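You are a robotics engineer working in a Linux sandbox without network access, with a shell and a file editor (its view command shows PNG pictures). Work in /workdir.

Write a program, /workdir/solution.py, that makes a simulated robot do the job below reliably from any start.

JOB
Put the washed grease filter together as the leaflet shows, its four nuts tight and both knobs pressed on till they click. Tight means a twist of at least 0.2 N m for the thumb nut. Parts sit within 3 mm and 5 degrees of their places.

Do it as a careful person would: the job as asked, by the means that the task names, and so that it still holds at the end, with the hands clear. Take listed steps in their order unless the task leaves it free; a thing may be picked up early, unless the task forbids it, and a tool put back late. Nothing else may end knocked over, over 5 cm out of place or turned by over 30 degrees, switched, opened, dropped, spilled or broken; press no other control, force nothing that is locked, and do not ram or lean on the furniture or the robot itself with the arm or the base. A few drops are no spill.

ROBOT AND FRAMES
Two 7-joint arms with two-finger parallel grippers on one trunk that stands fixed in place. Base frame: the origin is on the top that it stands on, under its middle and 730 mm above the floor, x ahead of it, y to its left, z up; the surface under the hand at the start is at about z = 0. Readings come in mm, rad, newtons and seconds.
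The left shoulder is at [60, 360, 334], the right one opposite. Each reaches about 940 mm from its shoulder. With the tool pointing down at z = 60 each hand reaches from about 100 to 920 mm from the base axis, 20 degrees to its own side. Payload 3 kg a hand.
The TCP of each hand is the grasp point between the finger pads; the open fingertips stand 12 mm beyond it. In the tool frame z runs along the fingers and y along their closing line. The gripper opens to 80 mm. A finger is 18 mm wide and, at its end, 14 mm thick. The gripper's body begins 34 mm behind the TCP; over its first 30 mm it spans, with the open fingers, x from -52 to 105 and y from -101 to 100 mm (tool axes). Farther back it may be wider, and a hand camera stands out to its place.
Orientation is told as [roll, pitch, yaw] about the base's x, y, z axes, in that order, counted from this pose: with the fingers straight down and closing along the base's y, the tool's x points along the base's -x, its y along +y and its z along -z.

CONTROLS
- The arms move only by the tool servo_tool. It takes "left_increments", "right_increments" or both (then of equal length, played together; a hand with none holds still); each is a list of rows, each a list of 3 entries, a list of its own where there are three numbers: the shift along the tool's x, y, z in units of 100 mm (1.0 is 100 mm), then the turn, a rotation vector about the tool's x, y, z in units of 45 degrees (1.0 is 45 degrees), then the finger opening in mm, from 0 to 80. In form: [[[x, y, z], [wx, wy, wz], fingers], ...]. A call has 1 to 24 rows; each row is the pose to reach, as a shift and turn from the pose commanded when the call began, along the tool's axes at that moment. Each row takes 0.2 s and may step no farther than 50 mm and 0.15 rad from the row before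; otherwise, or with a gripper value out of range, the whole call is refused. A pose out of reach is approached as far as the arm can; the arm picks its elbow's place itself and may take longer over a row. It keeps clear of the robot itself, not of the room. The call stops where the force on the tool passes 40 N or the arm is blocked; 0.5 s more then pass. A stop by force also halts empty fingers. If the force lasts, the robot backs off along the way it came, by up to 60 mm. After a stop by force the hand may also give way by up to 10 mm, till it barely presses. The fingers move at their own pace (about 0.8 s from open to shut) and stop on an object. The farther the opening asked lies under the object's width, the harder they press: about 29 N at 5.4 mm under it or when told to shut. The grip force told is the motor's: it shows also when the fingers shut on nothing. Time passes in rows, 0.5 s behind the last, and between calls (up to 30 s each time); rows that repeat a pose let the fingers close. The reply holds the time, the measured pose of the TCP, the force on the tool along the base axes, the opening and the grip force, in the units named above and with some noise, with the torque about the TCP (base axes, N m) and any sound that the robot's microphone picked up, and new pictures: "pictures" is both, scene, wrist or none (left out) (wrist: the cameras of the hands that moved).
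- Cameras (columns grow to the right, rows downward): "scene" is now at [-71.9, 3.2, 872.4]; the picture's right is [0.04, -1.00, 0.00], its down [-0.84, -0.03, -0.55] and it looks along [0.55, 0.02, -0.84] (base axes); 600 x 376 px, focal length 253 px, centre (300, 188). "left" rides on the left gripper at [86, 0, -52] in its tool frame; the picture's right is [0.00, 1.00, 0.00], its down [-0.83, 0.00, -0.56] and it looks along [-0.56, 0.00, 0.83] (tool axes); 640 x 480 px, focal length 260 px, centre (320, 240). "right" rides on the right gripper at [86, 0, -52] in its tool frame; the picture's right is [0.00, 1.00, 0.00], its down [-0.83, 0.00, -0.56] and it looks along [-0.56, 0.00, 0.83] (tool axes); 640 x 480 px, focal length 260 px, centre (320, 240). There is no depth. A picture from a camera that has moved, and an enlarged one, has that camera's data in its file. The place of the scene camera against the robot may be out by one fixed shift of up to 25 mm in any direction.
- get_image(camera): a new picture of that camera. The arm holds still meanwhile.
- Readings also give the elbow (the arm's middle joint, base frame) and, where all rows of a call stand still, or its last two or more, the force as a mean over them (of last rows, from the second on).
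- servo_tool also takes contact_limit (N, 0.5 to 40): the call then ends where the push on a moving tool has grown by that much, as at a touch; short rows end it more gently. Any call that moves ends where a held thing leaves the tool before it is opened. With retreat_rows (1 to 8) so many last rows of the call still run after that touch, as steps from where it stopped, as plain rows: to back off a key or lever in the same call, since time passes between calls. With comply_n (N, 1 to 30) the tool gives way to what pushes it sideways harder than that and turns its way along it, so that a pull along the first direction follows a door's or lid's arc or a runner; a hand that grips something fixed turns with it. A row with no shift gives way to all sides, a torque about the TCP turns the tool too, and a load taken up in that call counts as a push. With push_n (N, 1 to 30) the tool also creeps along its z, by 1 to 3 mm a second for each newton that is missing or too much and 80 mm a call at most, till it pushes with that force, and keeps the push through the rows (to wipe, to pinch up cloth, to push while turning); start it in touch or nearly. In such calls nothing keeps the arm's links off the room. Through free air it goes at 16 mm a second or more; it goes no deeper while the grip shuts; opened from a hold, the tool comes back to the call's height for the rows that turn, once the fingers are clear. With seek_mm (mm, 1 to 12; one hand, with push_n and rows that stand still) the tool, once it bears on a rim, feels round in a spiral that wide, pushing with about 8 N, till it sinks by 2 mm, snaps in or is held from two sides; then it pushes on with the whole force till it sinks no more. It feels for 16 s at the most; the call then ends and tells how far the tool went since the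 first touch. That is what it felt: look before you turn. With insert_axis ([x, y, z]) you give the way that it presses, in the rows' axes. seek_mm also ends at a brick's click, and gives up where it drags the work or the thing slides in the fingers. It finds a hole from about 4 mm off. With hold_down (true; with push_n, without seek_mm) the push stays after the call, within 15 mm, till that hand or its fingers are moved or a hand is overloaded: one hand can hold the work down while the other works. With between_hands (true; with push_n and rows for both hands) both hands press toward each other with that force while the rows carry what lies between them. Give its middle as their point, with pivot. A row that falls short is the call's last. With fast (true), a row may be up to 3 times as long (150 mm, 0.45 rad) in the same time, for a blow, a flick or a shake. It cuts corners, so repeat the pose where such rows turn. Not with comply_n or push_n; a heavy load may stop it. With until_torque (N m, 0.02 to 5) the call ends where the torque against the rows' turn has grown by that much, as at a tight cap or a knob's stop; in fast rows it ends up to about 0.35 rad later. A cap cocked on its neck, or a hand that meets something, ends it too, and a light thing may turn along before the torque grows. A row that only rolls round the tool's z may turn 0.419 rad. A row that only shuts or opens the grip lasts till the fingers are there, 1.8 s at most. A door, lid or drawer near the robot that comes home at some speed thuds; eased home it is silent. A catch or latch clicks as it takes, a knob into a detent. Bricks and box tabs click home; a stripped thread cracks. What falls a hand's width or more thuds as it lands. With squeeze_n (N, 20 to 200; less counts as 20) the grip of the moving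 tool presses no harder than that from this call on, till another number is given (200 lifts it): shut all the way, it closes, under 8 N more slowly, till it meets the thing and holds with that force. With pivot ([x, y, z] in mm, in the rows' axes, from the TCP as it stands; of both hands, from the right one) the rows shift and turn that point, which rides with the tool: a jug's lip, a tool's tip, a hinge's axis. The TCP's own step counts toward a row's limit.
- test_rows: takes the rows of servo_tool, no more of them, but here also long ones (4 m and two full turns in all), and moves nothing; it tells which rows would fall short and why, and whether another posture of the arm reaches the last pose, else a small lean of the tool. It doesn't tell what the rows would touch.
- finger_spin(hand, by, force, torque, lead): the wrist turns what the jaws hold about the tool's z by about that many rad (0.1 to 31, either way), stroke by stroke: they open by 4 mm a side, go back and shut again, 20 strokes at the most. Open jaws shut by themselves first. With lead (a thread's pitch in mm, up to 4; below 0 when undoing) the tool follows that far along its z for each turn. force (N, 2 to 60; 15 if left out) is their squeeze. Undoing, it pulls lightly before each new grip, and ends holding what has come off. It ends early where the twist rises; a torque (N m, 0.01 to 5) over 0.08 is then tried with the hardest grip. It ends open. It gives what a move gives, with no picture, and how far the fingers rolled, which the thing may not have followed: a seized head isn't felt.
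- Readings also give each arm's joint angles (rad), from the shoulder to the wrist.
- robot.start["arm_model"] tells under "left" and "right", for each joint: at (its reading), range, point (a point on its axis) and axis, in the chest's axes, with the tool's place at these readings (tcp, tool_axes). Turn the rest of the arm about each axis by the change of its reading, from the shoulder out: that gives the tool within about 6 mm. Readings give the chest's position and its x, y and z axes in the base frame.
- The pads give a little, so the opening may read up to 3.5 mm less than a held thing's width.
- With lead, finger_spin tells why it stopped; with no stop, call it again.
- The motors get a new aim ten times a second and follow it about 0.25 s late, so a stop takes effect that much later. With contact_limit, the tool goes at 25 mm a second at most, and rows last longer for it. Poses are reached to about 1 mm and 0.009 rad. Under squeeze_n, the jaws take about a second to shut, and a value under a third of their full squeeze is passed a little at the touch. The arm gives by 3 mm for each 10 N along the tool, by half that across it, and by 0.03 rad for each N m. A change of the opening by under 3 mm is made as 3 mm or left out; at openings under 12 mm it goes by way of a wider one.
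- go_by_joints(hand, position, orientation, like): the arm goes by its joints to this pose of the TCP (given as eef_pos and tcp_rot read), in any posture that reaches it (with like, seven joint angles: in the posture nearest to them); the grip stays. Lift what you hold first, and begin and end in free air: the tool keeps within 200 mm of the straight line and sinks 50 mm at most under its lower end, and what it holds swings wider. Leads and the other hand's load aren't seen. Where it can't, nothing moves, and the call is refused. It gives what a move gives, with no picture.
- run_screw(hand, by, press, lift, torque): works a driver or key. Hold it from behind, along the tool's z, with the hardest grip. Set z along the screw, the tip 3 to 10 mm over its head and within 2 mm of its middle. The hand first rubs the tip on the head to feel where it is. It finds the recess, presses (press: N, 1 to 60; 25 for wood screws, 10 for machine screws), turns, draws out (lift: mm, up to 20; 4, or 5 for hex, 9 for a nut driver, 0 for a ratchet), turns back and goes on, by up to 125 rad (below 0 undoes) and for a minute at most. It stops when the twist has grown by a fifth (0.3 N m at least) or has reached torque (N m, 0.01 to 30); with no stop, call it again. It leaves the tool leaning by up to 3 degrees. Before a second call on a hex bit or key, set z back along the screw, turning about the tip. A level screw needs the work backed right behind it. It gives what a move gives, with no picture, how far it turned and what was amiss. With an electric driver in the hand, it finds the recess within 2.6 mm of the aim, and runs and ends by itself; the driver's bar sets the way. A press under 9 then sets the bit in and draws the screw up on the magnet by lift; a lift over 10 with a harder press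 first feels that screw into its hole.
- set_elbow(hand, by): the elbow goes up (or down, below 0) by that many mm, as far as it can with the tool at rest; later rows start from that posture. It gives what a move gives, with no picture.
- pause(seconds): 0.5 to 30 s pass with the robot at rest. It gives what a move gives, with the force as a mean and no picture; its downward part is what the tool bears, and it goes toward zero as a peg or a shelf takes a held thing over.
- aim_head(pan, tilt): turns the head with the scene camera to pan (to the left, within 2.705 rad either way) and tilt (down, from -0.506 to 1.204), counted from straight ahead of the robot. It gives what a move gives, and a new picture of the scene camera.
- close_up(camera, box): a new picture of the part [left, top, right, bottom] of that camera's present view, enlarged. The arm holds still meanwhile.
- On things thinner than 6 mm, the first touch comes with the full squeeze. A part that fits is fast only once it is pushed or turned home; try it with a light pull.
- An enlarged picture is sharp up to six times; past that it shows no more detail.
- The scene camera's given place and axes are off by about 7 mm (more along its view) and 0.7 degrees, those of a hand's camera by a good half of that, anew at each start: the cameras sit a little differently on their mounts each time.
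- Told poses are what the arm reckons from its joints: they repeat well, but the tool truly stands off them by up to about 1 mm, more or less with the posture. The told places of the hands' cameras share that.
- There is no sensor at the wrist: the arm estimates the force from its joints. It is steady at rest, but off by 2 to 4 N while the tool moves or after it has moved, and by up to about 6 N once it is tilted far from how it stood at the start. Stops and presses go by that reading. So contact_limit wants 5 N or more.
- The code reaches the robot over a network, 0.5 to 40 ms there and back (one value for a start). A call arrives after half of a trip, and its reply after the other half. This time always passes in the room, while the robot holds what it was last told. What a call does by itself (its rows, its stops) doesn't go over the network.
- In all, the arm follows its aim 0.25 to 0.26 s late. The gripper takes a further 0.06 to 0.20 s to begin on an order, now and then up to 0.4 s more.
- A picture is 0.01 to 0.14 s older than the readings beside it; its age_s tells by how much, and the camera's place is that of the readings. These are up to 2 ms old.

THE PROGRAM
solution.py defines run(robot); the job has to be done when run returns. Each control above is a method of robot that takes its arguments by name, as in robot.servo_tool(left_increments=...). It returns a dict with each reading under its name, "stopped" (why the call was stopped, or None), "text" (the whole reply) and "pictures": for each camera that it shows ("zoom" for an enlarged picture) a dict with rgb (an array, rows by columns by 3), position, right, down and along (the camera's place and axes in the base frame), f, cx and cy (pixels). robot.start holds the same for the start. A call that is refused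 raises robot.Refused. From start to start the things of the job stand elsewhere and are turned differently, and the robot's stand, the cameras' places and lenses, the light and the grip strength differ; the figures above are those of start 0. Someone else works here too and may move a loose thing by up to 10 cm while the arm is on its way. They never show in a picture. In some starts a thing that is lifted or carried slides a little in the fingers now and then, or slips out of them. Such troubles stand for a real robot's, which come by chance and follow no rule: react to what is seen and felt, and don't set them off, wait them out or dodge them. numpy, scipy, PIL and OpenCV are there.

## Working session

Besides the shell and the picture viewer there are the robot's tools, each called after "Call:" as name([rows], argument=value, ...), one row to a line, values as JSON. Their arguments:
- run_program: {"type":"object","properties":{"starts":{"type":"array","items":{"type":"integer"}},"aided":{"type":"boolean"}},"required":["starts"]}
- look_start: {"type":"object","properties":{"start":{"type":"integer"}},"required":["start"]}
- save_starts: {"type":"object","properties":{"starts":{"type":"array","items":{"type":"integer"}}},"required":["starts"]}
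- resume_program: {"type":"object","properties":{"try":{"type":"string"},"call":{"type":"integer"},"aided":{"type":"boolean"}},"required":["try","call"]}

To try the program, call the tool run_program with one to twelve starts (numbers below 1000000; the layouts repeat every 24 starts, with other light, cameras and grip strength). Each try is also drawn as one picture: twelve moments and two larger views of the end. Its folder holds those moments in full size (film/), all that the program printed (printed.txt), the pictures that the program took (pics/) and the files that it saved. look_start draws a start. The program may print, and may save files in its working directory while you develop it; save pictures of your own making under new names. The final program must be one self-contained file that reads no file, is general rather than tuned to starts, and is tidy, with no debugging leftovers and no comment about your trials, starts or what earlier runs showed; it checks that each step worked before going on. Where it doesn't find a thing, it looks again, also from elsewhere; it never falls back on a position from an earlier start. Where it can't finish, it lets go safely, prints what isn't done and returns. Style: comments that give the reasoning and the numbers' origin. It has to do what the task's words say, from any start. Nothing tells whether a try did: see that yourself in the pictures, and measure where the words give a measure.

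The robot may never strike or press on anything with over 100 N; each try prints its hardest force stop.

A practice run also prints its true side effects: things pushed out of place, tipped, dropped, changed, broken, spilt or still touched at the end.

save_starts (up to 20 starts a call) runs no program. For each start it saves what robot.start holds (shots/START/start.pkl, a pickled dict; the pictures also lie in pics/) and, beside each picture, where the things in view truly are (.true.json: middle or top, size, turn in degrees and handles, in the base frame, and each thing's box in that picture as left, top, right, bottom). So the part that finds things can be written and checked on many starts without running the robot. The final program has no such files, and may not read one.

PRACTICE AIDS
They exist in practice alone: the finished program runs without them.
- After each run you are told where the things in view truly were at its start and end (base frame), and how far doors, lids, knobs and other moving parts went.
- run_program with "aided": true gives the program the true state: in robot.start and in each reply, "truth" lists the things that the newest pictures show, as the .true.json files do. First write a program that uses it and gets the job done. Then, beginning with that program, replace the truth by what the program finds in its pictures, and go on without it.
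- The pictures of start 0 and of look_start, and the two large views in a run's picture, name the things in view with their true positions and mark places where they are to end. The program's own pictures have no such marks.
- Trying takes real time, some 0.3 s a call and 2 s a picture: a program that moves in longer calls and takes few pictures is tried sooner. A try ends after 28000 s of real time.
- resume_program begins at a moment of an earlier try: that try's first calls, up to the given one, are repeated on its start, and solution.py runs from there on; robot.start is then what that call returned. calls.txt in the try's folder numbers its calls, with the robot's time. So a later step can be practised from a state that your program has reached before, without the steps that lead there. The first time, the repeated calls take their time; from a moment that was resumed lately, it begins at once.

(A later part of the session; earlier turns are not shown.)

```bash
cd /workdir && cat src/40_find.py
```

```text
# ------------------------------------------------------------- finding things from overhead

class Plan:
    """A view redrawn as seen from straight above, true to scale at one height."""
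    CELL = 1.25                    # mm; about what an overhead picture resolves

    def __init__(self, view, height):
        self.view, self.height = view, height
        # As far as the arms reach ahead, and as wide as the picture is sharp.
        self.origin = np.array([130.0, view.eye[1] - 550])
        self.size = (round(720 / self.CELL), round(1100 / self.CELL))
        cells = np.stack(np.meshgrid(*map(np.arange, self.size), indexing="ij"), axis=-1)
        points = self.point(cells)
        self.rgb = sample(cv2.GaussianBlur(view.rgb, (0, 0), 0.7), view.project(points)[0])
        self.inside = view.frames(points)

    def point(self, cell):
        ground = self.origin + np.asarray(cell) * self.CELL
        return np.concatenate([ground, np.full_like(ground[..., :1], self.height)], axis=-1)

    def edge_field(self):
        """Two layers from which cos(2a) * first + sin(2a) * second is near 1 on any clear
        edge that faces direction a, whatever its contrast, and near -1 on one across it."""
        image = cv2.GaussianBlur(np.sqrt(self.rgb + 6), (0, 0), 0.6)
        dx, dy = np.gradient(image, axis=(0, 1))
        xx, yy, xy = (cv2.GaussianBlur((a * b).sum(axis=2), (0, 0), 0.7)
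                      for a, b in ((dx, dx), (dy, dy), (dx, dy)))
        floor = 12 * np.median((xx + yy)[self.inside]) + 0.004
        return np.dstack([xx - yy, 2 * xy]) * (self.inside / (xx + yy + floor))[..., None]


def peaks(image, span, least):
    """Rows and columns of the local maxima over a least value."""
    highest = cv2.dilate(image, np.ones((span, span), np.uint8))
    return np.argwhere((image >= highest) & (image > least))


def find_oblongs(view, size, top, end_heights):
    """Poses of the rectangles of this size (length, width) whose long edges lie at height top
    and whose ends lie at one of end_heights, the clearest first."""
    plan = Plan(view, top)
    fields = {height: Plan(view, height).edge_field().astype(np.float32)
              for height in {top, *end_heights}}
    long, wide = (round(side / plan.CELL / 2) for side in size)
    canvas = int(np.hypot(*plan.size))
    found = []
    for yaw in np.arange(0, np.pi, 2.4 * plan.CELL / size[0] * 2):     # ends move by 2 cells
        cos, sin = np.cos(yaw), np.sin(yaw)
        # Canvas (column, row) to plan (column, row); the canvas's rows count along the length.
        warp = np.array([[cos, sin, 0], [-sin, cos, 0]])
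        warp[:, 2] = np.array(plan.size[::-1]) / 2 - warp[:, :2] @ (canvas / 2, canvas / 2)
        facing = {height: cv2.warpAffine(field @ np.float32([np.cos(2 * yaw), np.sin(2 * yaw)]),
                                         warp, (canvas, canvas),
                                         flags=cv2.INTER_LINEAR | cv2.WARP_INVERSE_MAP)
                  for height, field in fields.items()}
        sides = cv2.dilate(cv2.blur(-facing[top], (1, 2 * long)), np.ones((1, 3), np.uint8))
        sides = np.minimum(np.roll(sides, wide, axis=1), np.roll(sides, -wide, axis=1))
        score = np.zeros_like(sides)
        for height in end_heights:
            ends = cv2.dilate(cv2.blur(facing[height], (2 * wide, 1)), np.ones((3, 1), np.uint8))
            ends = np.minimum(np.roll(ends, long, axis=0), np.roll(ends, -long, axis=0))
            score = np.maximum(score, np.maximum(sides, 0) * (np.maximum(ends, 0) + 0.15))
        score = np.sqrt(score / 1.15)
        rows, columns = peaks(score, 9, 0.18).T
        cells = np.c_[columns, rows, np.ones(len(rows))] @ warp[::-1].T
        found.append(np.c_[score[rows, columns], plan.point(cells), np.full(len(rows), yaw)])
    found, spots = np.vstack(found), []
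    while len(found) and len(spots) < 200:
        best = found[found[:, 0].argmax()]
        spots.append(shift(*best[1:4]) @ turn(best[4] * Z))
        found = found[(np.linalg.norm(found[:, 1:4] - best[1:4], axis=1) > 10)
                      | (np.abs(wrap(2 * (found[:, 4] - best[4]))) > 0.4)]
    return spots


def find_blobs(view, shape, height):
    """Places and contrasts of spots the size of a nut or knob, the clearest first. Brass is
    yellower than the blue mat and the grey table. The black knobs return less blue than
    either, and are less green than a shadow on the mat."""
    plan = Plan(view, height)
    red, green, blue = np.moveaxis(np.log(plan.rgb + 12), 2, 0)
    yellow = (red + green) / 2 - blue
    layer = yellow if shape is NUT else -blue - np.abs(green - red) - 2 * np.maximum(yellow, 0)
    layer = cv2.GaussianBlur(layer, (0, 0), 4 / plan.CELL)
    radius = 21 / plan.CELL
    around = np.array([np.roll(layer, (round(radius * np.cos(a)), round(radius * np.sin(a))),
                               axis=(0, 1)) for a in np.arange(12) * np.pi / 6])
    # The median lets a part stand out that has the dark floor, or a shadow, on one side.
    contrast = (layer - np.median(around, axis=0)) * plan.inside
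    contrast = cv2.GaussianBlur(contrast, (0, 0), 3 / plan.CELL)
    cells = sorted(peaks(contrast, 15, 0.5 if shape is NUT else 0.3), key=lambda cell: -contrast[tuple(cell)])
    return [(plan.point(cell), contrast[tuple(cell)]) for cell in cells]


def ground_at(mat, points, margin=0.0):
    """The height of mat or table under some points, with the mat taken wider by a margin."""
    local = apply(inverse(mat), points)[..., :2]
    return MAT_TOP * (np.abs(local) < MAT.boxes[0, 1, :2] + margin).all(axis=-1)


def at_rest(shape, spot, mat, margin):
    """A baffle's or bar's pose when it is laid down at a level spot. Across the mat's edge it
    tilts: it rests on the plane over the ground that lets its middle come lowest."""
    grid = shape.size * [(x, y, 0) for x in np.linspace(-0.5, 0.5, 35)
                         for y in np.linspace(-0.5, 0.5, 9)]
    ground = ground_at(mat, apply(spot, grid), margin)
    z, *slopes = linprog([1, 0, 0], -np.c_[np.ones(len(grid)), grid[:, :2]], -ground,
                         bounds=(None, None)).x
    return shift(*spot[:2, 3], z) @ pose(spot[:3, :3]) @ swing(Z, Z - (*slopes, 0))


def attitudes(shape):
    """How a nut or knob can rest: upright, on its head, on its rim, or on rim and foot."""
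    return [np.eye(4), turn(np.pi * X)] + [
        turn(yaw * Z) @ turn(tilt * X) @ turn(-yaw * Z) for tilt in (np.pi / 2, shape.lean)
        for yaw in np.arange(8) * np.pi / 4]


def ways_to_lie(shape, place, mat):
    """The poses in which a part can rest on the ground at about this place. Near the mat's
    edge, which is known only to some mm, it may or may not lie on the mat."""
    middle, ways = apply(place, shape.middle), []
    for margin in (-8, 0, 8):
        if shape in ROUND:
            lying = [shift(*middle) @ way @ shift(*-shape.middle) for way in attitudes(shape)]
            lying = [shift(z=ground_at(mat, middle, margin) - apply(way, shape.points)[:, 2].min())
                     @ way for way in lying]
        else:
            lying = [at_rest(shape, shift(*middle) @ turn(heading(place[:3, 0]) * Z), mat, margin)]
        ways += [way for way in lying if not any(np.allclose(way, w, atol=0.01) for w in ways)]
    return ways


def resting(shape, place):
    """Options for the fit of a part at rest: it may be off along the ground, but hardly in
    height or tilt."""
    tilts = (0.05, 0.05, 0.4) if shape in ROUND else (0.03, 0.005, 0.1)
    return dict(slack=(6, 6, 0.7, *tilts), axes=turn(heading(place[:3, 0]) * Z)[:3, :3])


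def along_bar(place, views, others=()):
    """A bar's pose, moved along its length to where pin, holes and ends show best. In a fit
    of the whole bar its long edges would drown them out."""
    return best_fit(BAR_MARKS, [place @ shift(x) for x in np.arange(-12, 12.1, 1.5)], views,
                    (1, 0.7), (0.7, 0.5), slack=(3, 0.3, 0.1, 1e-3, 1e-3, 1e-3), others=others,
                    axes=place[:3, :3]).place


def find_frame(view, bench):
    """The frame's fit, or None. It looks alike either way round, so the way is taken that is
    nearer to how it stood before."""
    fits, before = [], Y if bench.frame is None else bench.frame[:3, 0]
    for spot in find_oblongs(view, (304, 190), MAT_TOP + RIM, [MAT_TOP + RIM])[:6]:
        guess = spot @ shift(z=-RIM) @ turn(np.pi * Z * (spot[:3, 0] @ before < 0))
        fits.append(Fit(FRAME, guess, [view], (5, 4, 3, 2, 1.5, 1, 1),
                        (10, 10, 4, 0.02, 0.02, 0.1), bench.seated(guess)))
    return max((fit for fit in fits if fit.support > 0.4), key=lambda fit: fit.score, default=None)


def find_mat(views, frame):
    """The mat's fit, or None. The frame stands on it, and as a rule 61 mm before its middle."""
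    usual = shift(*frame[:2, 3]) @ turn(wrap(2 * heading(frame[:3, 0]) - np.pi) / 2 * Z) @ shift(61)
    for spread in ([0], range(-100, 101, 20)):
        fit = best_fit(MAT, [usual @ shift(x, y) for x in spread for y in spread], views, (12, 6),
                       (4, 3, 2), slack=(20, 20, 1, 0.003, 0.003, 0.1), others=[(FRAME, frame)])
        if fit.support > 0.4:
            return fit
    return None


def find_leaflet(views, mat):
    """The leaflet's fit, or None. It stands between the robot and the mat and faces away from
    the robot; its foot is sought as a line, then its place along that line."""
    plan = Plan(views[0], LEAFLET_LEAN[2, 3])
    field = plan.edge_field()
    along = np.linspace(-1, 1, 60)[:, None]
    feet = np.stack(np.meshgrid(np.arange(140, mat[0, 3] - 185, 1.5), views[0].eye[1] + np.arange(-240, 241, 60),
                                indexing="ij"), axis=-1).reshape(-1, 1, 2)
    lines = []
    for yaw in np.arange(-0.5, 0.5, 0.01):
        cells = (feet + 200 * along * (-np.sin(yaw), np.cos(yaw)) - plan.origin) / plan.CELL
        score = (sample(field, cells[..., ::-1]) @ (np.cos(2 * yaw), np.sin(2 * yaw))).mean(axis=1)
        lines += [(score[i], shift(*feet[i, 0]) @ turn(yaw * Z)) for i in np.argsort(-score)[:4]]
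    kept = []
    for _, line in sorted(lines, key=lambda entry: -entry[0]):
        if len(kept) < 6 and all(np.abs(apply(inverse(other) @ line, [200 * Y, -200 * Y])[:, 0]).max()
                                 > 6 for other in kept):
            kept.append(line)
    guesses = [line @ shift(y=y) @ LEAFLET_LEAN for line in kept for y in range(-150, 151, 10)]
    fit = best_fit(LEAFLET, guesses, views, (6, 3), (4, 3, 2, 1.5), keep=6,
                   slack=(10, 10, 2, 0.01, 0.01, 0.05))
    return fit if fit.support > 0.2 else None


def greenness(view, points):
    """How much more green than red the picture shows at some points. This tells the mat from
    steel and table even in shadow, where all of them turn blue."""
    red, green, _ = np.log(sample(view.rgb, view.project(points)[0][None])[0] + 12).T
    return green - red


def mat_level(view, mat):
    """The greenness half way between that of the mat and that of the table before it."""
    strip = np.linspace((0, -450, 0), (0, 450, 0), 90)
    levels = []
    for x, z in ((-165, MAT_TOP), (-190, 0)):
        points = apply(mat, strip + (x, 0, z))
        seen = view.sees(points)
        if not seen.any():
            return np.inf
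        levels.append(np.median(greenness(view, points)[seen]))
    return np.mean(levels)


def on_table(mat, point):
    """The table ends just beyond the mat, and 250 mm to each side of it."""
    x, y, _ = apply(inverse(mat), point)
    return x < 200 and abs(y) < 700


class Part:
    """A loose part as it is believed to lie. merit tells how sure that is, from 0 to 1."""

    def __init__(self, shape, place, merit, fallen=False):
        self.shape, self.place, self.merit = shape, place, merit
        self.fallen = fallen       # measured from several sides, since it may lie on anything
        self.misses = 0            # how often taking it has been tried in vain

    @property
    def middle(self):
        return apply(self.place, self.shape.middle)


def find_steel(view, shape, mat, screens):
    """Fits of what may be baffles or bars of one kind, on the mat or across its edge."""
    height = shape.size[2]
    top = MAT_TOP + height
    face = np.array([(x, y, 0) for x in np.linspace(-0.45, 0.45, 24) for y in (-0.3, 0, 0.3)])
    level, fits = mat_level(view, mat), []
    for spot in find_oblongs(view, shape.size[:2], top, [top, MAT_TOP + SHEET]):
        points = apply(spot, face * shape.size)
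        steel = view.sees(points, screens) & (greenness(view, points) < level)
        if (len(fits) == 16 or not on_table(mat, spot[:3, 3])
                or steel.reshape(6, -1).mean(axis=1).min() < 0.55):      # in every sixth of it
            continue
        guesses = []
        for guess in ways_to_lie(shape, spot, mat):
            middle = apply(guess, height * Z)
            guess = shift(*view.slide(spot[:3, 3], middle[2]) - middle) @ guess
            # Those long edges that were found may be the lower ones.
            guesses += [guess @ shift(y=y) for y in (0, -5, 5)]
        fits.append(best_fit(shape, guesses, [view], (3, 2), (1.5, 1, 1), keep=2, others=screens,
                             **resting(shape, spot)))
    for fit in fits:
        fit.merit = steel_merit(fit)
    return [fit for fit in fits if fit.merit > 0.3]


def steel_merit(fit):
    """Only the ends tell a short baffle from a long one, or a bar from the mat's edge."""
    along = apply(inverse(fit.place), fit.points)[:, 0]
    ends = [fit.borne[side * along > fit.shape.size[0] / 2 - 0.5] for side in (-1, 1)]
    return np.sqrt(fit.support * min(end.sum() / (len(end) + 1) for end in ends))


def find_round(view, shape, mat, screens):
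    """Fits of what may be nuts or knobs. From afar their edges tell little, so the colour's
    contrast counts toward their merit."""
    fits = []
    for point, contrast in find_blobs(view, shape, MAT_TOP + shape.size[2] * 0.7):
        if (len(fits) == 10 or not on_table(mat, point)
                or not view.sees(point + np.array([20 * Y, -20 * Y]), screens).any()
                or not view.sees(point[None], screens)[0]
                or any(other.distance(apply(inverse(place), [point])) < 7
                       for other, place in screens)):
            continue
        spot = shift(*view.slide(point, ground_at(mat, point) + 12) - shape.middle)
        ways = ways_to_lie(shape, spot, mat)
        # Its shadow draws the spot off by up to 12 mm.
        guesses = ways + [shift(x, y) @ way for way in ways if abs(way[2, 2]) > 0.9
                          for x in (-8, 0, 8) for y in (-8, 0, 8)]
        fit = best_fit(shape, guesses, [view], (4, 2.5), (2, 1.5, 1), others=screens,
                       **resting(shape, spot))
        fit.merit = min(contrast, 1.0) * fit.support
        fits.append(fit)
    return [fit for fit in fits if fit.merit > 0.15]


def overlap(first, second):
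    """Whether two fits claim the same piece of ground."""
    def covers(fit, other):
        spine = np.linspace(-0.4, 0.4, 25)[:, None] * other.shape.size * X + other.shape.middle
        local = apply(inverse(fit.place) @ other.place, spine) - fit.shape.middle
        return (np.abs(local) < np.maximum(fit.shape.size / 2, (0, 0, 14)) + 2).all(axis=1).any()
    return covers(first, second) or covers(second, first)


def find_parts(view, mat, screens):
    """Fits of all loose parts in a view. Where two overlap, the better one stands."""
    parts = []
    for finder, shapes in ((find_steel, (SHORT, LONG, BAR)), (find_round, (NUT,)),
                           (find_round, (KNOB,))):
        known = screens + [(part.shape, part.place) for part in parts if part.merit > 0.45]
        fits = [fit for shape in shapes for fit in finder(view, shape, mat, known)]
        for fit in sorted(fits, key=lambda fit: -fit.merit):
            if not any(overlap(fit, part) for part in parts):
                parts.append(Part(fit.shape, fit.place, fit.merit))
    return parts


def fallen_steel(view, shape):
    """For each outline of the right size, at any height, the poses that would show it so."""
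    for top in MAT_TOP + shape.size[2] + np.array([0, 14, 28, 42]):
        for spot in find_oblongs(view, shape.size[:2], top, [top])[:25]:
            yield [shift(*view.slide(spot[:3, 3], top + rise)) @ pose(spot[:3, :3])
                   @ turn(pitch / shape.size[0] * Y) @ turn(roll * X) @ shift(z=-shape.size[2])
                   for pitch in (0, -18, 18, -36, 36) for rise in (0, -5, 5)
                   for roll in (0, -0.3, 0.3)]


def fallen_round(view, shape):
    """For each spot of the right colour, the poses along its sight line."""
    for point, _ in find_blobs(view, shape, MAT_TOP + RIM):
        yield [shift(*view.slide(point, height)) @ way @ shift(*-shape.middle)
               for height in range(12, 75, 7) for way in attitudes(shape)]


def find_fallen(views, shape, near, things):
    """The fit of a part that lies round a point on whatever it fell on, or None. Its height
    and tilt are unknown, so it takes views from several sides. Known things don't count."""
    def known(place):
        return any(other is shape and length(apply(at, shape.middle) - apply(place, shape.middle)) < 9
                   and (shape in ROUND or abs(at[:3, 0] @ place[:3, 0]) > 0.99) for other, at in things)

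    starts = []
    for view in views:
        for guesses in (fallen_round if shape in ROUND else fallen_steel)(view, shape):
            if length(guesses[0][:2, 3] - near[:2]) < 200 and not any(map(known, guesses)):
                starts.append((Fit(shape, guesses[0], [view], (2, 1.5)).support, guesses))
    fits = [best_fit(shape, guesses, views, (3, 2), (2, 1.5, 1, 0.7), keep=4, others=things)
            for _, guesses in sorted(starts, key=lambda start: -start[0])[:10 if shape in ROUND else 24]]
    for fit in fits:
        fit.merit = fit.support if shape in ROUND else steel_merit(fit)
    fits = [fit for fit in fits if not known(fit.place)]
    log("fallen", [(round(float(f.merit), 2), round(f.score), show(f.place)) for f in sorted(fits, key=lambda f: -f.score)[:3]])
    return max((fit for fit in fits if fit.merit > 0.45), key=lambda fit: fit.score, default=None)


def find_mount(view, opening):
    """The hand camera's true pose in its told one, from where its fingers show; or None.
    It is off by some 2.3 mm across its view, 3.6 mm along it and 0.25 degrees."""
    tool = view.told @ inverse(HAND_CAMERA)
    guesses = [shift(*view.told[:3, :3] @ (right, down, along)) @ tool for right in range(-6, 7, 3)
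               for down in range(-6, 7, 4) for along in (-6, 0, 6)]
    fit = best_fit(make_finger_edges(opening), guesses, [view], (3, 2, 1.5), (1, 0.7, 0.5, 0.3),
                   slack=(4, 4, 4, 0.01, 0.01, 0.01))
    return inverse(view.told) @ tool @ inverse(fit.place) @ view.told if fit.support > 0.6 else None
```

```bash
cd /workdir && cat src/50_arm.py src/60_plan.py
```

```text
# ----------------------------------------------------------------------------------- arms

DOWN = pose(np.diag([-1.0, 1.0, -1.0]))        # the tool at roll = pitch = yaw = 0
TURN_STEP = np.radians(0.5)
HAND_FOCAL, HAND_PICTURE = 260.5, np.array([640.0, 480.0])


def tool_at(place, yaw=0.0, pitch=0.0):
    return shift(*place) @ turn(yaw * Z) @ turn(pitch * Y) @ DOWN


class Arm:
    """One arm with its gripper and camera. Both arms share `latest`, the newest reply."""

    def __init__(self, robot, side, latest):
        self.robot, self.side, self.latest = robot, side, latest
        self.sign = 1 if side == "left" else -1
        self.shoulder = np.array([60.0, 360.0 * self.sign, 334.0])
        self.aim, self.opening = self.tool, 80.0
        self.mount, self.calibrated = np.eye(4), False     # the camera's true pose in its told one
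        self.load = self.grasp = self.held = None          # a part, its grip, its pose in the tool's

    def read(self, name):
        return self.latest[f"{self.side}_{name}"]

    @property
    def tool(self):
        axes = Rotation.from_euler("xyz", self.read("tcp_rot")).as_matrix()
        return pose(axes, self.read("eef_pos")) @ DOWN

    @property
    def gap(self):
        return self.read("finger_gap")

    @property
    def holds(self):
        """Whether the fingers stand as far apart as the grip on their load would have them."""
        return bool(self.load) and max(0.7, self.grasp.width - 3.5) < self.gap < self.grasp.width + 2

    def bodies(self, tool):
        """Hand and load with their poses, for a pose of the tool."""
        load = [(self.load.shape, tool @ self.held)] if self.load else []
        return [(make_hand(self.opening or self.grasp.width), tool)] + load

    def call(self, control, **arguments):
        reply = getattr(self.robot, control)(**arguments)
        self.latest.update(reply)
        if reply["stopped"] and "40 N" in reply["stopped"] or reply.get("heard"): log("!!", reply["stopped"], reply.get("heard"))
        return reply

    def lean_and_twist(self, tool):
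        """A tool's orientation as a lean from straight down (a rotation vector) after a twist
        about the vertical. The twist counts from the middle of the last joint's range, which
        is 45 degrees off the line from the shoulder, and so runs from -2.86 to 2.86."""
        lean = swing(-Z, tool[:3, 2])
        yaw = heading((inverse(lean) @ tool @ DOWN)[:3, 0])
        return turn_of(lean), wrap(yaw - self.mid_yaw(tool[:3, 3]))

    def mid_yaw(self, place):
        return heading(place - self.shoulder) - self.sign * np.pi / 4

    def path(self, start, end, step=40.0, turn_step=0.12):
        """Poses on a straight line that turn the way round which the wrist allows."""
        (lean, twist), (last_lean, last_twist) = map(self.lean_and_twist, (start, end))
        spin = last_twist - twist + wrap(self.mid_yaw(end[:3, 3]) - self.mid_yaw(start[:3, 3]))
        count = int(max(length(end[:3, 3] - start[:3, 3]) / step,
                        (abs(spin) + length(last_lean - lean)) / turn_step)) + 1
        yaw = twist + self.mid_yaw(start[:3, 3])
        return [shift(*(start[:3, 3] + part * (end[:3, 3] - start[:3, 3])))
                @ turn(lean + part * (last_lean - lean)) @ tool_at((0, 0, 0), yaw + part * spin)
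                for part in np.arange(1, count + 1) / count]

    def rows(self, poses):
        steps = [inverse(self.aim) @ target for target in poses]
        return {f"{self.side}_increments": [
            [(step[:3, 3] / 100).tolist(), (turn_of(step) / (np.pi / 4)).tolist(), self.opening]
            for step in steps]}

    def wrist(self, tool):
        """Where the wrist joint is: 207 mm behind the TCP and 88 mm toward the shoulder."""
        behind, along = apply(tool, -207 * Z), tool[:3, 2]
        inward = self.shoulder - behind
        return behind + 88 * unit(inward - (inward @ along) * along)

    def strain(self, tool):
        """Below 1 where the arm should reach a pose. Its joints let the wrist be 213 to 719 mm
        from the shoulder; a little of that, and of the twist, is kept in reserve."""
        span = length(self.wrist(tool) - self.shoulder)
        return max(span / 705, 228 / span, abs(self.lean_and_twist(tool)[1]) / 2.7)

    def spine(self, tool):
        """Points along upper arm and forearm, with the elbow up. They are 327 and 393 mm long."""
        wrist = self.wrist(tool)
        span, along = length(wrist - self.shoulder), unit(wrist - self.shoulder)
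        out = (span ** 2 + 327 ** 2 - 393 ** 2) / (2 * span)
        elbow = (self.shoulder + out * along
                 + np.sqrt(max(327 ** 2 - out ** 2, 0)) * unit(Z - along[2] * along))
        return np.r_[np.linspace(self.shoulder, elbow, 10), np.linspace(elbow, wrist, 12)]

    def reaches(self, *targets):
        """Ask the robot whether it could go through these poses in turn."""
        poses = [self.aim]
        for target in targets:
            poses += self.path(poses[-1], target, 400.0, 1.2)
        try:
            return "every row is in reach" in self.robot.test_rows(**self.rows(poses[1:]))["text"]
        except self.robot.Refused:
            return False

    def follow(self, poses, **options):
        """Play some poses. Rows count from the pose last commanded, so that is kept track of;
        after a stop or a push only the measured pose tells where it is."""
        reply = self.call("servo_tool", **self.rows(poses), **options)
        self.aim = poses[-1]
        if reply["stopped"] or self.error(self.aim) > 2.5:
            self.aim = self.tool
        return reply

    def move(self, target, step=40.0, **options):
        """Go straight to a pose. The reply's "stopped" tells of anything in the way."""
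        for _ in range(6):
            poses = self.path(self.aim, target, step)
            reply = self.follow(poses[:22], **options)
            if reply["stopped"] or len(poses) <= 22:
                break
        return reply

    def move_by(self, vector, step=40.0, **options):
        return self.move(shift(*vector) @ self.aim, step, **options)

    def roll(self, place, twist, sink, **options):
        """Turn the upright tool about a place to a twist, sinking by so many mm on the way.
        A row that only rolls may turn 0.419 rad; the first one rights the tool."""
        twist_now = self.lean_and_twist(self.aim)[1]
        parts = np.linspace(0, 1, int(abs(twist - twist_now) / 0.38) + 2)
        return self.follow([tool_at(place - sink * part * Z, self.mid_yaw(place) + twist_now
                                    + part * (twist - twist_now)) for part in parts], **options)

    def settle(self, target):
        """Come as close to a pose as the motors can. They take their aim in whole steps of
        1 mm and half a degree along and about the base's axes, so only such steps are asked."""
        for _ in range(3):
            tool = self.tool
            steps = np.round(0.9 * np.r_[target[:3, 3] - tool[:3, 3],
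                                         turn_of(target @ inverse(tool)) / TURN_STEP])
            if not steps.any():
                break
            self.move(shift(*steps[:3])
                      @ turned_about(self.aim, self.aim[:3, 3], turn(steps[3:] * TURN_STEP)))

    @property
    def twisted(self):
        """Whether the elbow has drifted round. It does so wherever the upper arm passes
        through the upright, and would in the end come down on the leaflet."""
        return abs(self.read("joint angles")[2]) > 0.6

    def untwist(self):
        """Go into the plain posture, elbow up, with the tool where it is."""
        tool = self.tool
        azimuth = heading(tool[:3, 3] - self.shoulder)
        roll = self.lean_and_twist(tool)[1] - self.sign * np.pi / 4
        try:
            self.call("go_by_joints", hand=self.side, position=self.read("eef_pos"),
                      orientation=self.read("tcp_rot"), like=[-azimuth, 0, 0, 2.2, 0, 0.9, roll])
        except self.robot.Refused:
            self.call("set_elbow", hand=self.side, by=200)
        self.aim = self.tool
        log("untwisted", np.round(self.read("joint angles"), 1).tolist(), show(inverse(tool) @ self.tool))

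    def error(self, target, lever=100.0):
        """How far the tool is from a pose, with its turn counted at a lever's end."""
        off = inverse(self.tool) @ target
        return max(length(off[:3, 3]), lever * length(turn_of(off)))

    def grip(self, opening, **options):
        self.opening = float(opening)
        return self.follow([self.aim] * 2, **options)

    def snap(self, box):
        return self.robot.close_up(camera=self.side, box=[float(edge) for edge in box]
                                   )["pictures"]["zoom"]

    def view(self, picture):
        return View(picture, self.mount, [(make_hand(self.gap, False), self.tool)])

    def look(self, points, margin=12.0):
        """A view enlarged so that it just holds these points and a margin in mm."""
        local = apply(inverse(self.tool @ HAND_CAMERA @ self.mount), points)
        depth = np.maximum(local[:, 2:], 30)
        low, high = (np.clip(pick((local[:, :2] + side * margin) / depth, axis=0) * HAND_FOCAL
                             + HAND_PICTURE / 2, 0, HAND_PICTURE)
                     for side, pick in ((-1, np.min), (1, np.max)))
        half = HAND_PICTURE / 2 * max(((high - low) / HAND_PICTURE).max(), 1 / 6)
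        middle = np.clip((low + high) / 2, half, HAND_PICTURE - half)
        return self.view(self.snap([*(middle - half), *(middle + half)]))

    def look_wide(self):
        """The whole picture at twice its size, joined from four close-ups. Each has an
        exposure of its own, which is evened out along the seams."""
        pictures = [self.snap([x, y, x + 320, y + 240]) for y in (0, 240) for x in (0, 320)]
        a, b, c, d = (np.asarray(picture["rgb"], np.float32) for picture in pictures)

        def evened(tile, own_edge, other_edge):
            return tile * np.median((other_edge.mean(axis=2) + 1) / (own_edge.mean(axis=2) + 1))

        b, c = evened(b, b[:, :2], a[:, -2:]), evened(c, c[:2], a[-2:])
        d = evened(d, d[:2], b[-2:])
        return self.view(dict(pictures[0], rgb=np.vstack([np.hstack([a, b]), np.hstack([c, d])])))


# ------------------------------------------------------- what lies where, and how to take it

class Miss(Exception):
    """A step didn't work. The job looks again and tries anew."""


class Lost(Exception):
    """A part can't be found anywhere, so the job can't go on."""


class Seat:
    """A place that a part has to end in, in the frame's axes."""

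    def __init__(self, shape, x, y, z, first_touch):
        self.shape, self.filled = shape, False
        self.place = shift(x, y, z) @ turn(np.pi / 2 * Z * (shape in (SHORT, LONG)))
        self.lead_in = first_touch - z         # how far over its seat the part meets the frame


def make_seats():
    """In the leaflet's order. Outer baffles come first, while the fingers have room there."""
    seats = [Seat(SHORT, PITCH * k, 0, LOWER_LEDGE, UPPER_LEDGE + 9) for k in (-2, 2, -1, 1, 0)]
    seats += [Seat(LONG, PITCH * k, 0, UPPER_LEDGE, RIM) for k in (-1.5, 1.5, -0.5, 0.5)]
    seats += [Seat(BAR, 0, y, RIM, STUD_TOP) for y in (STUD_Y, -STUD_Y)]
    seats += [Seat(NUT, x, y, BAR_TOP, STUD_TOP) for y in (STUD_Y, -STUD_Y)
              for x in (STUD_X, -STUD_X)]
    return seats + [Seat(KNOB, 0, y, BAR_TOP, RIM + PIN_TOP) for y in (STUD_Y, -STUD_Y)]


class Bench:
    """What is known of the things on the table."""

    def __init__(self):
        self.frame = self.mat = self.leaflet = None
        self.seats, self.loose = make_seats(), []

    def seated(self, frame):
        return [(seat.shape, frame @ seat.place) for seat in self.seats if seat.filled]

    def wanted(self, shape):
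        return sum(seat.shape is shape and not seat.filled for seat in self.seats)

    def over_frame(self, point):
        return (np.abs(apply(inverse(self.frame), point)[:2]) < FRAME_BLOCK.boxes[0, 1, :2] + 5).all()

    def things(self, but=None):
        return ([(FRAME, self.frame), (LEAFLET, self.leaflet)] + self.seated(self.frame)
                + [(part.shape, part.place) for part in self.loose if part is not but])

    def over_ground(self, shape, place):
        points = apply(place, shape.points)
        return float((points[:, 2] - ground_at(self.mat, points, 3.0)).min())

    def room(self, shape, place, but=None):
        """The free room round a body, up to 100 mm. The leaflet is known least well, so the
        gap to it counts half."""
        room = 100.0
        for other, other_place in self.things(but):
            if other is LEAFLET or length(other_place[:2, 3] - place[:2, 3]) < 250 + other.points.max():
                room = min(room, separation(shape, place, other, other_place) / (1 + (other is LEAFLET)))
        return room


class Grip:
    """A way to hold a part: the tool's pose in the part's axes, the width between the pads,
    and the play left on each side of it as the fingers come down."""

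    def __init__(self, tool, width, play, cost):
        self.tool, self.width, self.cost = tool, width, cost + 0.7 * (7 - play)
        self.opening, self.release = width + 2 * play, width + 6


def steel_grips(shape):
    """Across the width, or on one wall of a short baffle, since the outer slots leave no room
    for a finger. The fingertips, 12 mm beyond the TCP, come as deep as they can: to some 3 mm
    over the mat or the channel's floor. Off the middle the part's weight may turn it in the pads."""
    holds = {SHORT: [(0, 15, BAFFLE_WIDTH, 0)] + [(y, 17, SHEET, 3) for y in (-17, 17)],
             LONG: [(0, 15, BAFFLE_WIDTH, 0)], BAR: [(0, 14.5, BAR_WIDTH, 0)]}[shape]
    return [Grip(tool_at((x, y, z + higher), yaw, pitch), width, play,
                 cost + abs(x) * shape.size[0] / 1e3 + 2 * higher + 20 * abs(pitch))
            for y, z, width, cost in holds for x in (0, -16, 16, -32, 32, -48, 48)
            for higher in (0, 2, 4) for play in (7, 4.5, 3) for yaw in (0, np.pi)
            for pitch in (0, -0.25, 0.25) if z + higher < shape.size[2] + 8.5]


def round_grips(shape):
    """Across the head and along the axis, as a nut or knob is put on."""
    return [Grip(tool_at(shape.middle + 4 * Z, yaw), shape.size[0], play, 0)
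            for yaw in np.arange(24) * np.pi / 12 for play in (7, 4)]


def leaning_grips(part, bench):
    """Grips across the head of a nut or knob, with the tool leaning. It leans as far toward
    the part's top as the ground allows; leaning back the other way then turns the part by some
    80 degrees, from its head to its side or from its side to its foot."""
    axis, width = part.place[:3, 2], part.shape.size[0]
    yaws = (np.arange(16) * np.pi / 8 if abs(axis[2]) > 0.9
            else heading(axis) + np.array([0, np.pi]))
    grips = []
    for yaw in yaws:
        for pitch in np.radians(np.arange(-35, 51, 5)):
            tool = tool_at(part.middle, yaw, pitch) @ shift(z=-3)
            tool = shift(z=max(0, 2 - bench.over_ground(make_hand(width + 14), tool))) @ tool
            x, _, z = apply(inverse(tool), part.middle)
            if abs(x) < 8.5 and z < 11:                     # still between the pads
                cost = 20 * angle_between(-tool[:3, 2], axis) + np.hypot(x, z) / 2
                grips += [Grip(inverse(part.place) @ tool, width, play, cost) for play in (7, 4)]
    return grips


def crowding(bench, arm, opening, tool, but=None):
    """What it costs to stand at a pose, for want of room or reach; inf where it can't be."""
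    hand, strain = make_hand(opening), arm.strain(tool)
    if strain > 1:
        return np.inf
    links = LEAFLET.distance(apply(inverse(bench.leaflet), arm.spine(tool))) - 70
    room = min(3 * bench.over_ground(hand, tool), links / 10)
    if room < 1:
        return np.inf
    room = min(room, bench.room(hand, tool, but))
    if room < 1:
        return np.inf
    return 1.5 * max(0, 6 - room) + 30 * max(0, strain - 0.85) + 3 * strain


def best_seating(bench, arm, seat, grip):
    """The cost of the best way to stand at a seat with this grip, and the part's pose in the
    frame's axes. A round part may go on at any turn, the others either way round."""
    count = 12 if seat.shape in ROUND else 2
    ways = [seat.place @ turn(2 * np.pi * k / count * Z) for k in range(count)]
    return min(((crowding(bench, arm, grip.release, bench.frame @ way @ grip.tool), way)
                for way in ways), key=lambda option: option[0])


def in_reach(options):
    """The first of some options (arm, tool, ...) that the robot says it reaches, or None.
    Where a lean has been refused twice, the rest with that lean aren't asked about."""
    refused = []
    for option in options:
        arm, tool = option[:2]
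        if len(refused) == 40:
            break
        if sum(other is arm and length(axis - tool[:3, 2]) < 0.05 for other, axis in refused) < 2:
            if arm.reaches(shift(z=90) @ tool, tool):
                return option
            refused.append((arm, tool[:3, 2]))
    return None


def ranked_grips(bench, arms, part, grips, seat):
    """Arm, tool pose and grip for all ways to take a part (and to bring it to a seat, if one
    is given), the cheapest first. Dear ones are only worked out if they are asked for."""
    queue = []
    for arm in arms:
        # A round part turns freely at its seat, so all its grips fare alike there.
        alike = seat and part.shape in ROUND and best_seating(bench, arm, seat, grips[0])[0]
        for grip in grips:
            tool = part.place @ grip.tool
            # Little turning from where the hand is saves time and keeps plans steady.
            cost = (grip.cost + 0.6 * length(turn_of(inverse(arm.aim) @ tool))
                    + 2 * (length(arm.aim[:2, 3] - tool[:2, 3]) > 80))
            queue.append((cost + alike if alike else cost, len(queue), False, alike, arm, tool, grip))
    heapq.heapify(queue)
    while queue and queue[0][0] < np.inf:
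        cost, number, checked, alike, arm, tool, grip = heapq.heappop(queue)
        if checked:
            yield arm, tool, grip
            continue
        cost += crowding(bench, arm, grip.opening, tool, part)
        if seat and not alike and cost < np.inf:
            cost += best_seating(bench, arm, seat, grip)[0]
        heapq.heappush(queue, (cost, number, True, alike, arm, tool, grip))


def plan_pick(bench, arms, part, seat):
    """An arm and a grip for a part, and whether they take it straight to its seat. If nothing
    does, because it lies the wrong way up, too tightly or too far off, it is laid down first."""
    grips = round_grips(part.shape) if part.shape in ROUND else steel_grips(part.shape)
    direct = part.place[2, 2] > 0.9 and in_reach(ranked_grips(bench, arms, part, grips, seat))
    if part.shape in ROUND and not direct:
        grips = leaning_grips(part, bench)
    option = direct or in_reach(ranked_grips(bench, arms, part, grips, None))
    if not option:
        raise Miss(f"no way to take a {part.shape.name}")
    return option[0], option[2], bool(direct)


def plan_aside(bench, arm, shape, held, opening):
    """A tool pose that sets the load down on free mat, where both arms can take it, and as
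    nearly upright as the ground lets the hand lean."""
    leans = []
    for pitch in np.radians(np.arange(-35, 51, 5)):
        tool = tool_at((0, 0, 0), 0, pitch)
        part_low = apply(tool @ held, shape.points)[:, 2].min()
        low = min(part_low, apply(tool, make_hand(opening).points)[:, 2].min() - 1.5)
        tilt = angle_between((tool @ held)[:3, 2], Z)
        leans.append((tilt + 0.04 * (part_low - low), tilt, shift(z=MAT_TOP - low) @ tool))
    leans.sort(key=lambda lean: lean[0])

    def merit(spot):
        free = min(other.distance(apply(inverse(place), [spot + 25 * Z]))
                   for other, place in bench.things() + [(FRAME_BLOCK, bench.frame)])
        return min(free, 90) - 0.2 * np.hypot(spot[0] - 470, spot[1])

    spots = sorted((apply(bench.mat, (x, y, 0)) * (1, 1, 0) for x in range(-140, 141, 35)
                    for y in range(-420, 421, 35)), key=merit, reverse=True)

    def options():
        for _, tilt, leaning in leans[:4]:
            for spot in spots[:30]:
                tools = [shift(*spot) @ turn(k * np.pi / 6 * Z) @ leaning for k in range(12)]
                for tool, opposite in sorted(zip(tools, tools[6:] + tools[:6]),
                                             key=lambda pair: arm.strain(pair[0])):
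                    # A part that comes to lie on its side is taken next from the other side.
                    if (crowding(bench, arm, opening, tool) < 7
                            and bench.room(shape, tool @ held) > 25
                            and bench.over_ground(shape, tool @ held) < 8
                            and (tilt < 0.4 or crowding(bench, arm, opening, opposite) < 7)):
                        yield arm, tool

    option = in_reach(options())
    if not option:
        raise Miss(f"no room to lay a {shape.name} down")
    return option[1]
```

```bash
cd /workdir && cat src/70_job.py | head -330
```

```text
# ------------------------------------------------------------------- moving about and looking

CLEAR_HEIGHT = MAT_TOP + BAR_TOP + 24 + 8      # 8 mm over the knobs of the finished filter
TOUCH = 7.0                                    # N; the force reading wanders by up to 4


def corners(shape, place):
    low, high = shape.points.min(axis=0), shape.points.max(axis=0)
    return apply(place, [(x, y, z) for x in (low[0], high[0]) for y in (low[1], high[1])
                         for z in (low[2], high[2])])


def unhindered(reply):
    if reply["stopped"]:
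        raise Miss(reply["stopped"])


class Worker:
    """Both arms at the bench: gets them about, and keeps what is known up to date."""

    def __init__(self, robot):
        latest = dict(robot.start)
        self.right, self.left = self.arms = [Arm(robot, side, latest) for side in ("right", "left")]
        self.bench = Bench()
        self.refuted = []          # things that looked like parts from afar, but not close up
        self.missing = None        # the shape of a part that has gone astray, and its last place

    def raised(self, arm, tool):
        """The pose, higher if need be, so that hand and load pass over everything."""
        lowest = min(apply(place, shape.points)[:, 2].min() for shape, place in arm.bodies(tool))
        return shift(z=max(0, CLEAR_HEIGHT - lowest)) @ tool

    def route(self, arm, start, end):
        """Stations from one pose to another: straight, or round the leaflet."""
        leaflet = self.bench.leaflet
        if leaflet is None:
            return [end]

        def berth(stations):
            return min(separation(shape, place, LEAFLET, leaflet)
                       for a, b in zip([start] + stations, stations)
                       for tool in arm.path(a, b) for shape, place in arm.bodies(tool))

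        routes = [[end]] + [[shift(max(0, leaflet[0, 3] + ahead - tool[0, 3])) @ tool
                             for tool in (start, end)] + [end] for ahead in (100, 160, 220)]
        return max(routes, key=lambda stations: min(berth(stations), 20))

    def cross(self, arm, target):
        """Up, across and down to a pose in free air."""
        start, end = self.raised(arm, arm.aim), self.raised(arm, target)
        for station in [start] + self.route(arm, start, end) + [target]:
            if not np.allclose(station, arm.aim, atol=0.01):
                unhindered(arm.move(station))
        if arm.error(target) > 8:
            raise Miss("a pose was out of reach")

    def travel(self, arm, target):
        """Go to a pose in free air, after the other arm has made way."""
        other = self.left if arm is self.right else self.right
        if length(other.aim[:3, 3] - target[:3, 3]) < 400 or other.aim[1, 3] * other.sign < 200:
            self.park(other)
        if arm.twisted and not arm.load and length(target[:3, 3] - arm.aim[:3, 3]) > 100:
            # By its joints the tool may sink 50 mm and stray; up here it is over the leaflet.
            out = unit((target[:3, 3] - arm.shoulder) * (1, 1, 0))
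            self.cross(arm, tool_at(arm.shoulder + 560 * out + 10 * Z, heading(out)))
            arm.untwist()
        self.cross(arm, target)

    def park(self, arm):
        self.cross(arm, tool_at((560, 620 * arm.sign, 300)))

    def overview(self, arm, x, y, z):
        """A wide view from a station. Pitched by 0.3 rad, the camera looks nearly straight
        down, and the open fingers stay at the picture's edge."""
        arm.opening = 80.0
        self.travel(arm, tool_at((x, y, z), 0, 0.3))
        view = arm.look_wide()
        if not arm.calibrated:
            mount = find_mount(View(view.picture), arm.gap)
            if mount is not None:
                arm.mount, arm.calibrated, view.mount = mount, True, mount
        return view

    def survey(self):
        """Find frame, mat, leaflet and parts. As a rule one view from each side shows all."""
        views = []
        for arm, x, y in ((self.right, 500, -330), (self.left, 500, 230), (self.right, 450, -50),
                          (self.left, 600, 50), (self.right, 400, -250), (self.left, 400, 300)):
            views.append(self.overview(arm, x, y, 410))
            if len(views) > 1 and self.note_furnishings(views):
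                break
        else:
            raise Miss("frame, mat or leaflet wasn't found")
        self.bench.loose = [part for part in self.bench.loose if part.fallen]
        for view in views:
            self.note_parts(view)

    def note_furnishings(self, views):
        bench = self.bench
        frames = list(filter(None, (find_frame(view, bench) for view in views)))
        if not frames:
            return False
        bench.frame = self.fit_frame(views, max(frames, key=lambda fit: fit.score).place).place
        if bench.mat is None:
            mat = find_mat(views, bench.frame)
            bench.mat = mat and mat.place
        if bench.mat is not None:
            nearest = sorted(views, key=lambda view: abs(view.eye[1] - bench.frame[1, 3]))
            leaflet = find_leaflet(nearest, bench.mat)
            bench.leaflet = leaflet.place if leaflet else bench.leaflet
        return bench.leaflet is not None

    def fit_frame(self, views, guess, others=()):
        """The frame stands level on the mat; only the arm's own errors make it seem not to."""
        level = shift(*guess[:2, 3], MAT_TOP) @ turn(heading(guess[:3, 0]) * Z)
        return Fit(FRAME, level, views, (3, 2, 1.2, 0.8, 0.6), (4, 4, 1, 0.004, 0.004, 0.02),
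                   self.bench.seated(level) + list(others))

    def note_parts(self, view):
        bench = self.bench
        screens = [(FRAME_BLOCK, bench.frame), (LEAFLET, bench.leaflet)] + bench.seated(bench.frame)
        for found in find_parts(view, bench.mat, screens):
            rivals = [part for part in bench.loose if overlap(found, part)]
            found.merit /= 1 + sum(part.shape is found.shape and overlap(found, part)
                                   for part in self.refuted)
            if all(found.merit > part.merit for part in rivals):
                bench.loose = [part for part in bench.loose if part not in rivals] + [found]
        # More of a kind than there are seats for can't be: the least sure ones are mistakes.
        bench.loose.sort(key=lambda part: -part.merit)
        bench.loose = [part for i, part in enumerate(bench.loose)
                       if sum(better.shape is part.shape for better in bench.loose[:i])
                       < bench.wanted(part.shape)]
        log("parts", " ".join("%s%.1f(%d %d)" % (p.shape.name[0], p.merit, *p.middle[:2]) for p in bench.loose))

    def search(self, shape, point):
        """Look from three sides for a part that has fallen or been moved. Tells if it's found."""
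        x, y = np.clip(point[0], 450, 660), point[1]
        arm, views = self.left if y > 0 else self.right, []
        arm.opening = 80.0
        for dx, dy in ((-30, 70), (70, 0), (-30, -70)):
            self.travel(arm, tool_at((x + dx, y + dy, 260), 0, 0.3))
            views.append(arm.look(np.array([[*point[:2], RIM]]), 120 + shape.size[0] / 2))
        fit = find_fallen(views, shape, point, self.bench.things())
        dump("search", views=views, shape=shape, point=point, things=self.bench.things())
        for view in views: keep(view, [(shape, fit.place)] if fit else [])
        if fit:
            self.bench.loose = [part for part in self.bench.loose
                                if part.merit > 0.45 or not overlap(fit, part)]
            self.bench.loose.append(Part(shape, fit.place, 1.0, fallen=True))
        return bool(fit)

    def find(self, seat):
        """The part to take for a seat: first one that may lie in the way, else the nearest.
        If none is surely known, look from more stations."""
        bench = self.bench
        goal = (bench.frame @ seat.place)[:3, 3]
        # Over the mat: both halves, the middle, the far edge, both ends, the near edge.
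        stations = [apply(bench.mat, (x, y, 0)) for x, y in (
            (0, -300), (0, 300), (60, 0), (130, -250), (130, 250), (0, -520), (0, 520),
            (-130, -300), (-130, 300))]
        nooks = [apply(bench.frame, (x, 0, 0)) for x in (-80, 80)]
        while True:
            best = max((part for part in bench.loose if part.shape is seat.shape), default=None,
                       key=lambda part: min(part.merit, 0.5) + 0.5 * part.fallen
                       - length(part.middle - goal) / 5e3 - 0.1 * part.misses)
            if best and (best.merit > 0.35 or not nooks):
                return best
            if stations:
                x, y, _ = stations.pop(0)
                self.note_parts(self.overview(self.left if y > 0 else self.right, x, y, 320))
            elif nooks:
                self.search(seat.shape, nooks.pop())
            else:
                raise Lost(f"no {seat.shape.name} can be found")

    def inspect(self, arm, part, roughly):
        """Fit a loose part anew in a close view. If it isn't there, it is struck off."""
        bench, shape = self.bench, part.shape
        view = arm.look(corners(shape, part.place), 25 if roughly else 12)
        guesses = [part.place]
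        if roughly and not part.fallen:
            guesses = [shift(x, y) @ way for way in ways_to_lie(shape, part.place, bench.mat)
                       for x in (-6, 0, 6) for y in (-6, 0, 6)]
        fit = best_fit(shape, guesses, [view], (3, 2, 1.5) if roughly else (1.5,), (1.2, 0.8, 0.6),
                       others=bench.things(part), **resting(shape, part.place))
        log("inspect", shape.name, round(fit.support, 2), show(fit.place), "was", show(part.place))
        keep(view, [(shape, fit.place)])
        if fit.support < (0.35 if part.fallen else 0.5):
            bench.loose.remove(part)
            self.refuted.append(part)
            self.missing = shape, part.middle
            raise Miss(f"a {shape.name} doesn't lie as it was thought to")
        part.place, part.merit = fit.place, max(part.merit, fit.support)
        if shape is BAR:
            part.place = along_bar(fit.place, [view], bench.things(part))
        if shape in ROUND and abs(fit.place[2, 2]) > 0.99:      # the fit's tilt is just noise
            part.place = turned_about(fit.place, fit.middle,
                                      swing(fit.place[:3, 2], np.sign(fit.place[2, 2]) * Z))

    def inspect_load(self, arm, view=None):
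        """Fit the held part anew. The pads leave it free to slide and turn in their plane."""
        shape, tool = arm.load.shape, arm.tool
        if not arm.holds:
            raise Miss(f"the {shape.name} has left the fingers")
        if shape in ROUND or view is None:
            view = arm.look(corners(shape, tool @ arm.held), 8)
        options = dict(slack=(6, 1, 1.5, 0.02, 0.1, 0.02), axes=tool[:3, :3])
        fit = best_fit(shape, [tool @ shift(x, 0, z) @ arm.held for x in (0, -4, 4) for z in (0, 4)],
                       [view], (2.5, 1.5), (1, 0.7, 0.5), **options)
        if fit.support < 0.55:
            slid = [tool @ shift(x, 0, z) @ turn(pitch * Y) @ arm.held for x in range(-15, 16, 5)
                    for z in (-4, 0, 4, 8) for pitch in (0, -0.15, 0.15, -0.4, 0.4)]
            fit = best_fit(shape, [fit.place] + slid, [view], (3, 2, 1.5), (1, 0.7, 0.5), **options)
        if shape is BAR:
            fit.place = along_bar(fit.place, [arm.look(apply(fit.place, [PIN_TOP * Z, 9 * Z]), 14)])
        log("load", round(fit.support, 2), show(inverse(tool) @ fit.place @ inverse(arm.held)), "in hand", show(inverse(tool) @ fit.place @ DOWN)[:16], "gap", arm.gap)
        keep(view, [(shape, fit.place)])
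        if fit.support < 0.3:
            raise Miss(f"the {shape.name} doesn't show in the fingers")
        arm.held = inverse(tool) @ fit.place

    def inspect_frame(self, arm):
        """Fit the frame, and the load if there is one, in the same view."""
        view = arm.view(arm.snap([0, 0, *HAND_PICTURE]))
        if arm.load:
            self.inspect_load(arm, view)
        fit = self.fit_frame([view], self.bench.frame, arm.bodies(arm.tool)[1:])
        log("frame", round(fit.support, 2), len(fit.points), show(inverse(self.bench.frame) @ fit.place), "q3", arm.read("joint angles")[2], "elbow", round(arm.read("elbow")[2]))
        keep(view, [(FRAME, fit.place)])
        if fit.support < 0.35:
            raise Miss("the frame isn't where it was")
        self.bench.frame = fit.place
        return view


# ------------------------------------------------------------------------------------ job

THREAD_PITCH = 1.0
TWIST = 0.3                        # N m: the 0.2 asked for, and what the reading may be off


class Job(Worker):
    def work(self):
        for seat in self.bench.seats:
            # A nut on its head takes three rounds; the rest is for things that go wrong.
            for _ in range(10):
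                try:
                    if self.bench.leaflet is None:
                        self.survey()
                    self.fill(seat)
                except Miss as miss:
                    print(f"Trying again: {miss}.")
                    self.recover()
                if seat.filled:
                    break
            else:
                raise Lost(f"a {seat.shape.name} doesn't get to its place")

    def fill(self, seat):
        part = self.find(seat)
        arm, direct = self.pick(part, seat)
        if not direct:
            self.lay_aside(arm)
            return
        way = best_seating(self.bench, arm, seat, arm.grasp)[1]
        {SHORT: self.lay_baffle, LONG: self.lay_baffle, BAR: self.lay_bar, NUT: self.screw_nut,
         KNOB: self.press_knob}[seat.shape](arm, seat, way)
        self.confirm(arm, seat, way)

    def recover(self):
        """Empty the hands. Look for what has gone astray, or else at everything afresh."""
        try:
            for arm in self.arms:
                self.free_hand(arm)
            missing, self.missing = self.missing, None
            if not (missing and self.search(*missing)):
                self.survey()
        except Miss as miss:
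            print(f"While starting over: {miss}.")

    def free_hand(self, arm):
        arm.aim = arm.tool
        try:
            if arm.holds:
                self.lay_aside(arm, measure=False)
        finally:
            if arm.holds:          # no better place was found, so set it down where it is
                self.lower(arm, -arm.tool[2, 3] * Z)
            if arm.load:
                self.let_go(arm)

    def lower(self, arm, vector):
        """Move gently, till a touch at the latest. Tells how much of the way was left."""
        goal = arm.tool[:3, 3] + vector
        arm.move_by(vector, 2.0, contact_limit=TOUCH)
        return float((goal - arm.tool[:3, 3]) @ unit(vector))

    def let_go(self, arm):
        """Open the fingers. The part counts as astray till it is seen again."""
        self.missing = arm.load.shape, apply(arm.tool @ arm.held, arm.load.shape.middle)
        arm.grip(arm.grasp.release)
        arm.load = None

    # -- taking up and laying aside

    def pick(self, part, seat):
        """Take a part up. Gives the arm, and whether it can go straight to the seat."""
        bench = self.bench
        part.misses += 1
        try:
            arm, grip, _ = plan_pick(bench, self.arms, part, seat)
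            above = shift(z=95) @ part.place @ grip.tool
        except Miss:               # a close look may yet show a way
            arm = min(self.arms, key=lambda arm: abs(length(part.middle - arm.shoulder) - 550))
            above = tool_at(part.middle + (40, 0, 170), 0, 0.3)
        arm.opening = 60.0
        self.travel(arm, above)
        self.inspect(arm, part, roughly=True)
        arm, grip, direct = plan_pick(bench, self.arms, part, seat)
        log("pick", arm.side, direct, show(grip.tool @ DOWN), grip.opening)
        tool = part.place @ grip.tool
        if arm.error(shift(z=45) @ tool) > 70:
            self.travel(arm, shift(z=80) @ tool)
        arm.opening = grip.opening
        unhindered(arm.move(tool @ shift(z=-45)))
        before = part.middle
        self.inspect(arm, part, roughly=False)
        # A round part's turn about its own axis is of no account.
        tool = shift(*part.middle - before) @ tool if part.shape in ROUND else part.place @ grip.tool
        unhindered(arm.move(tool @ shift(z=-24)))
```

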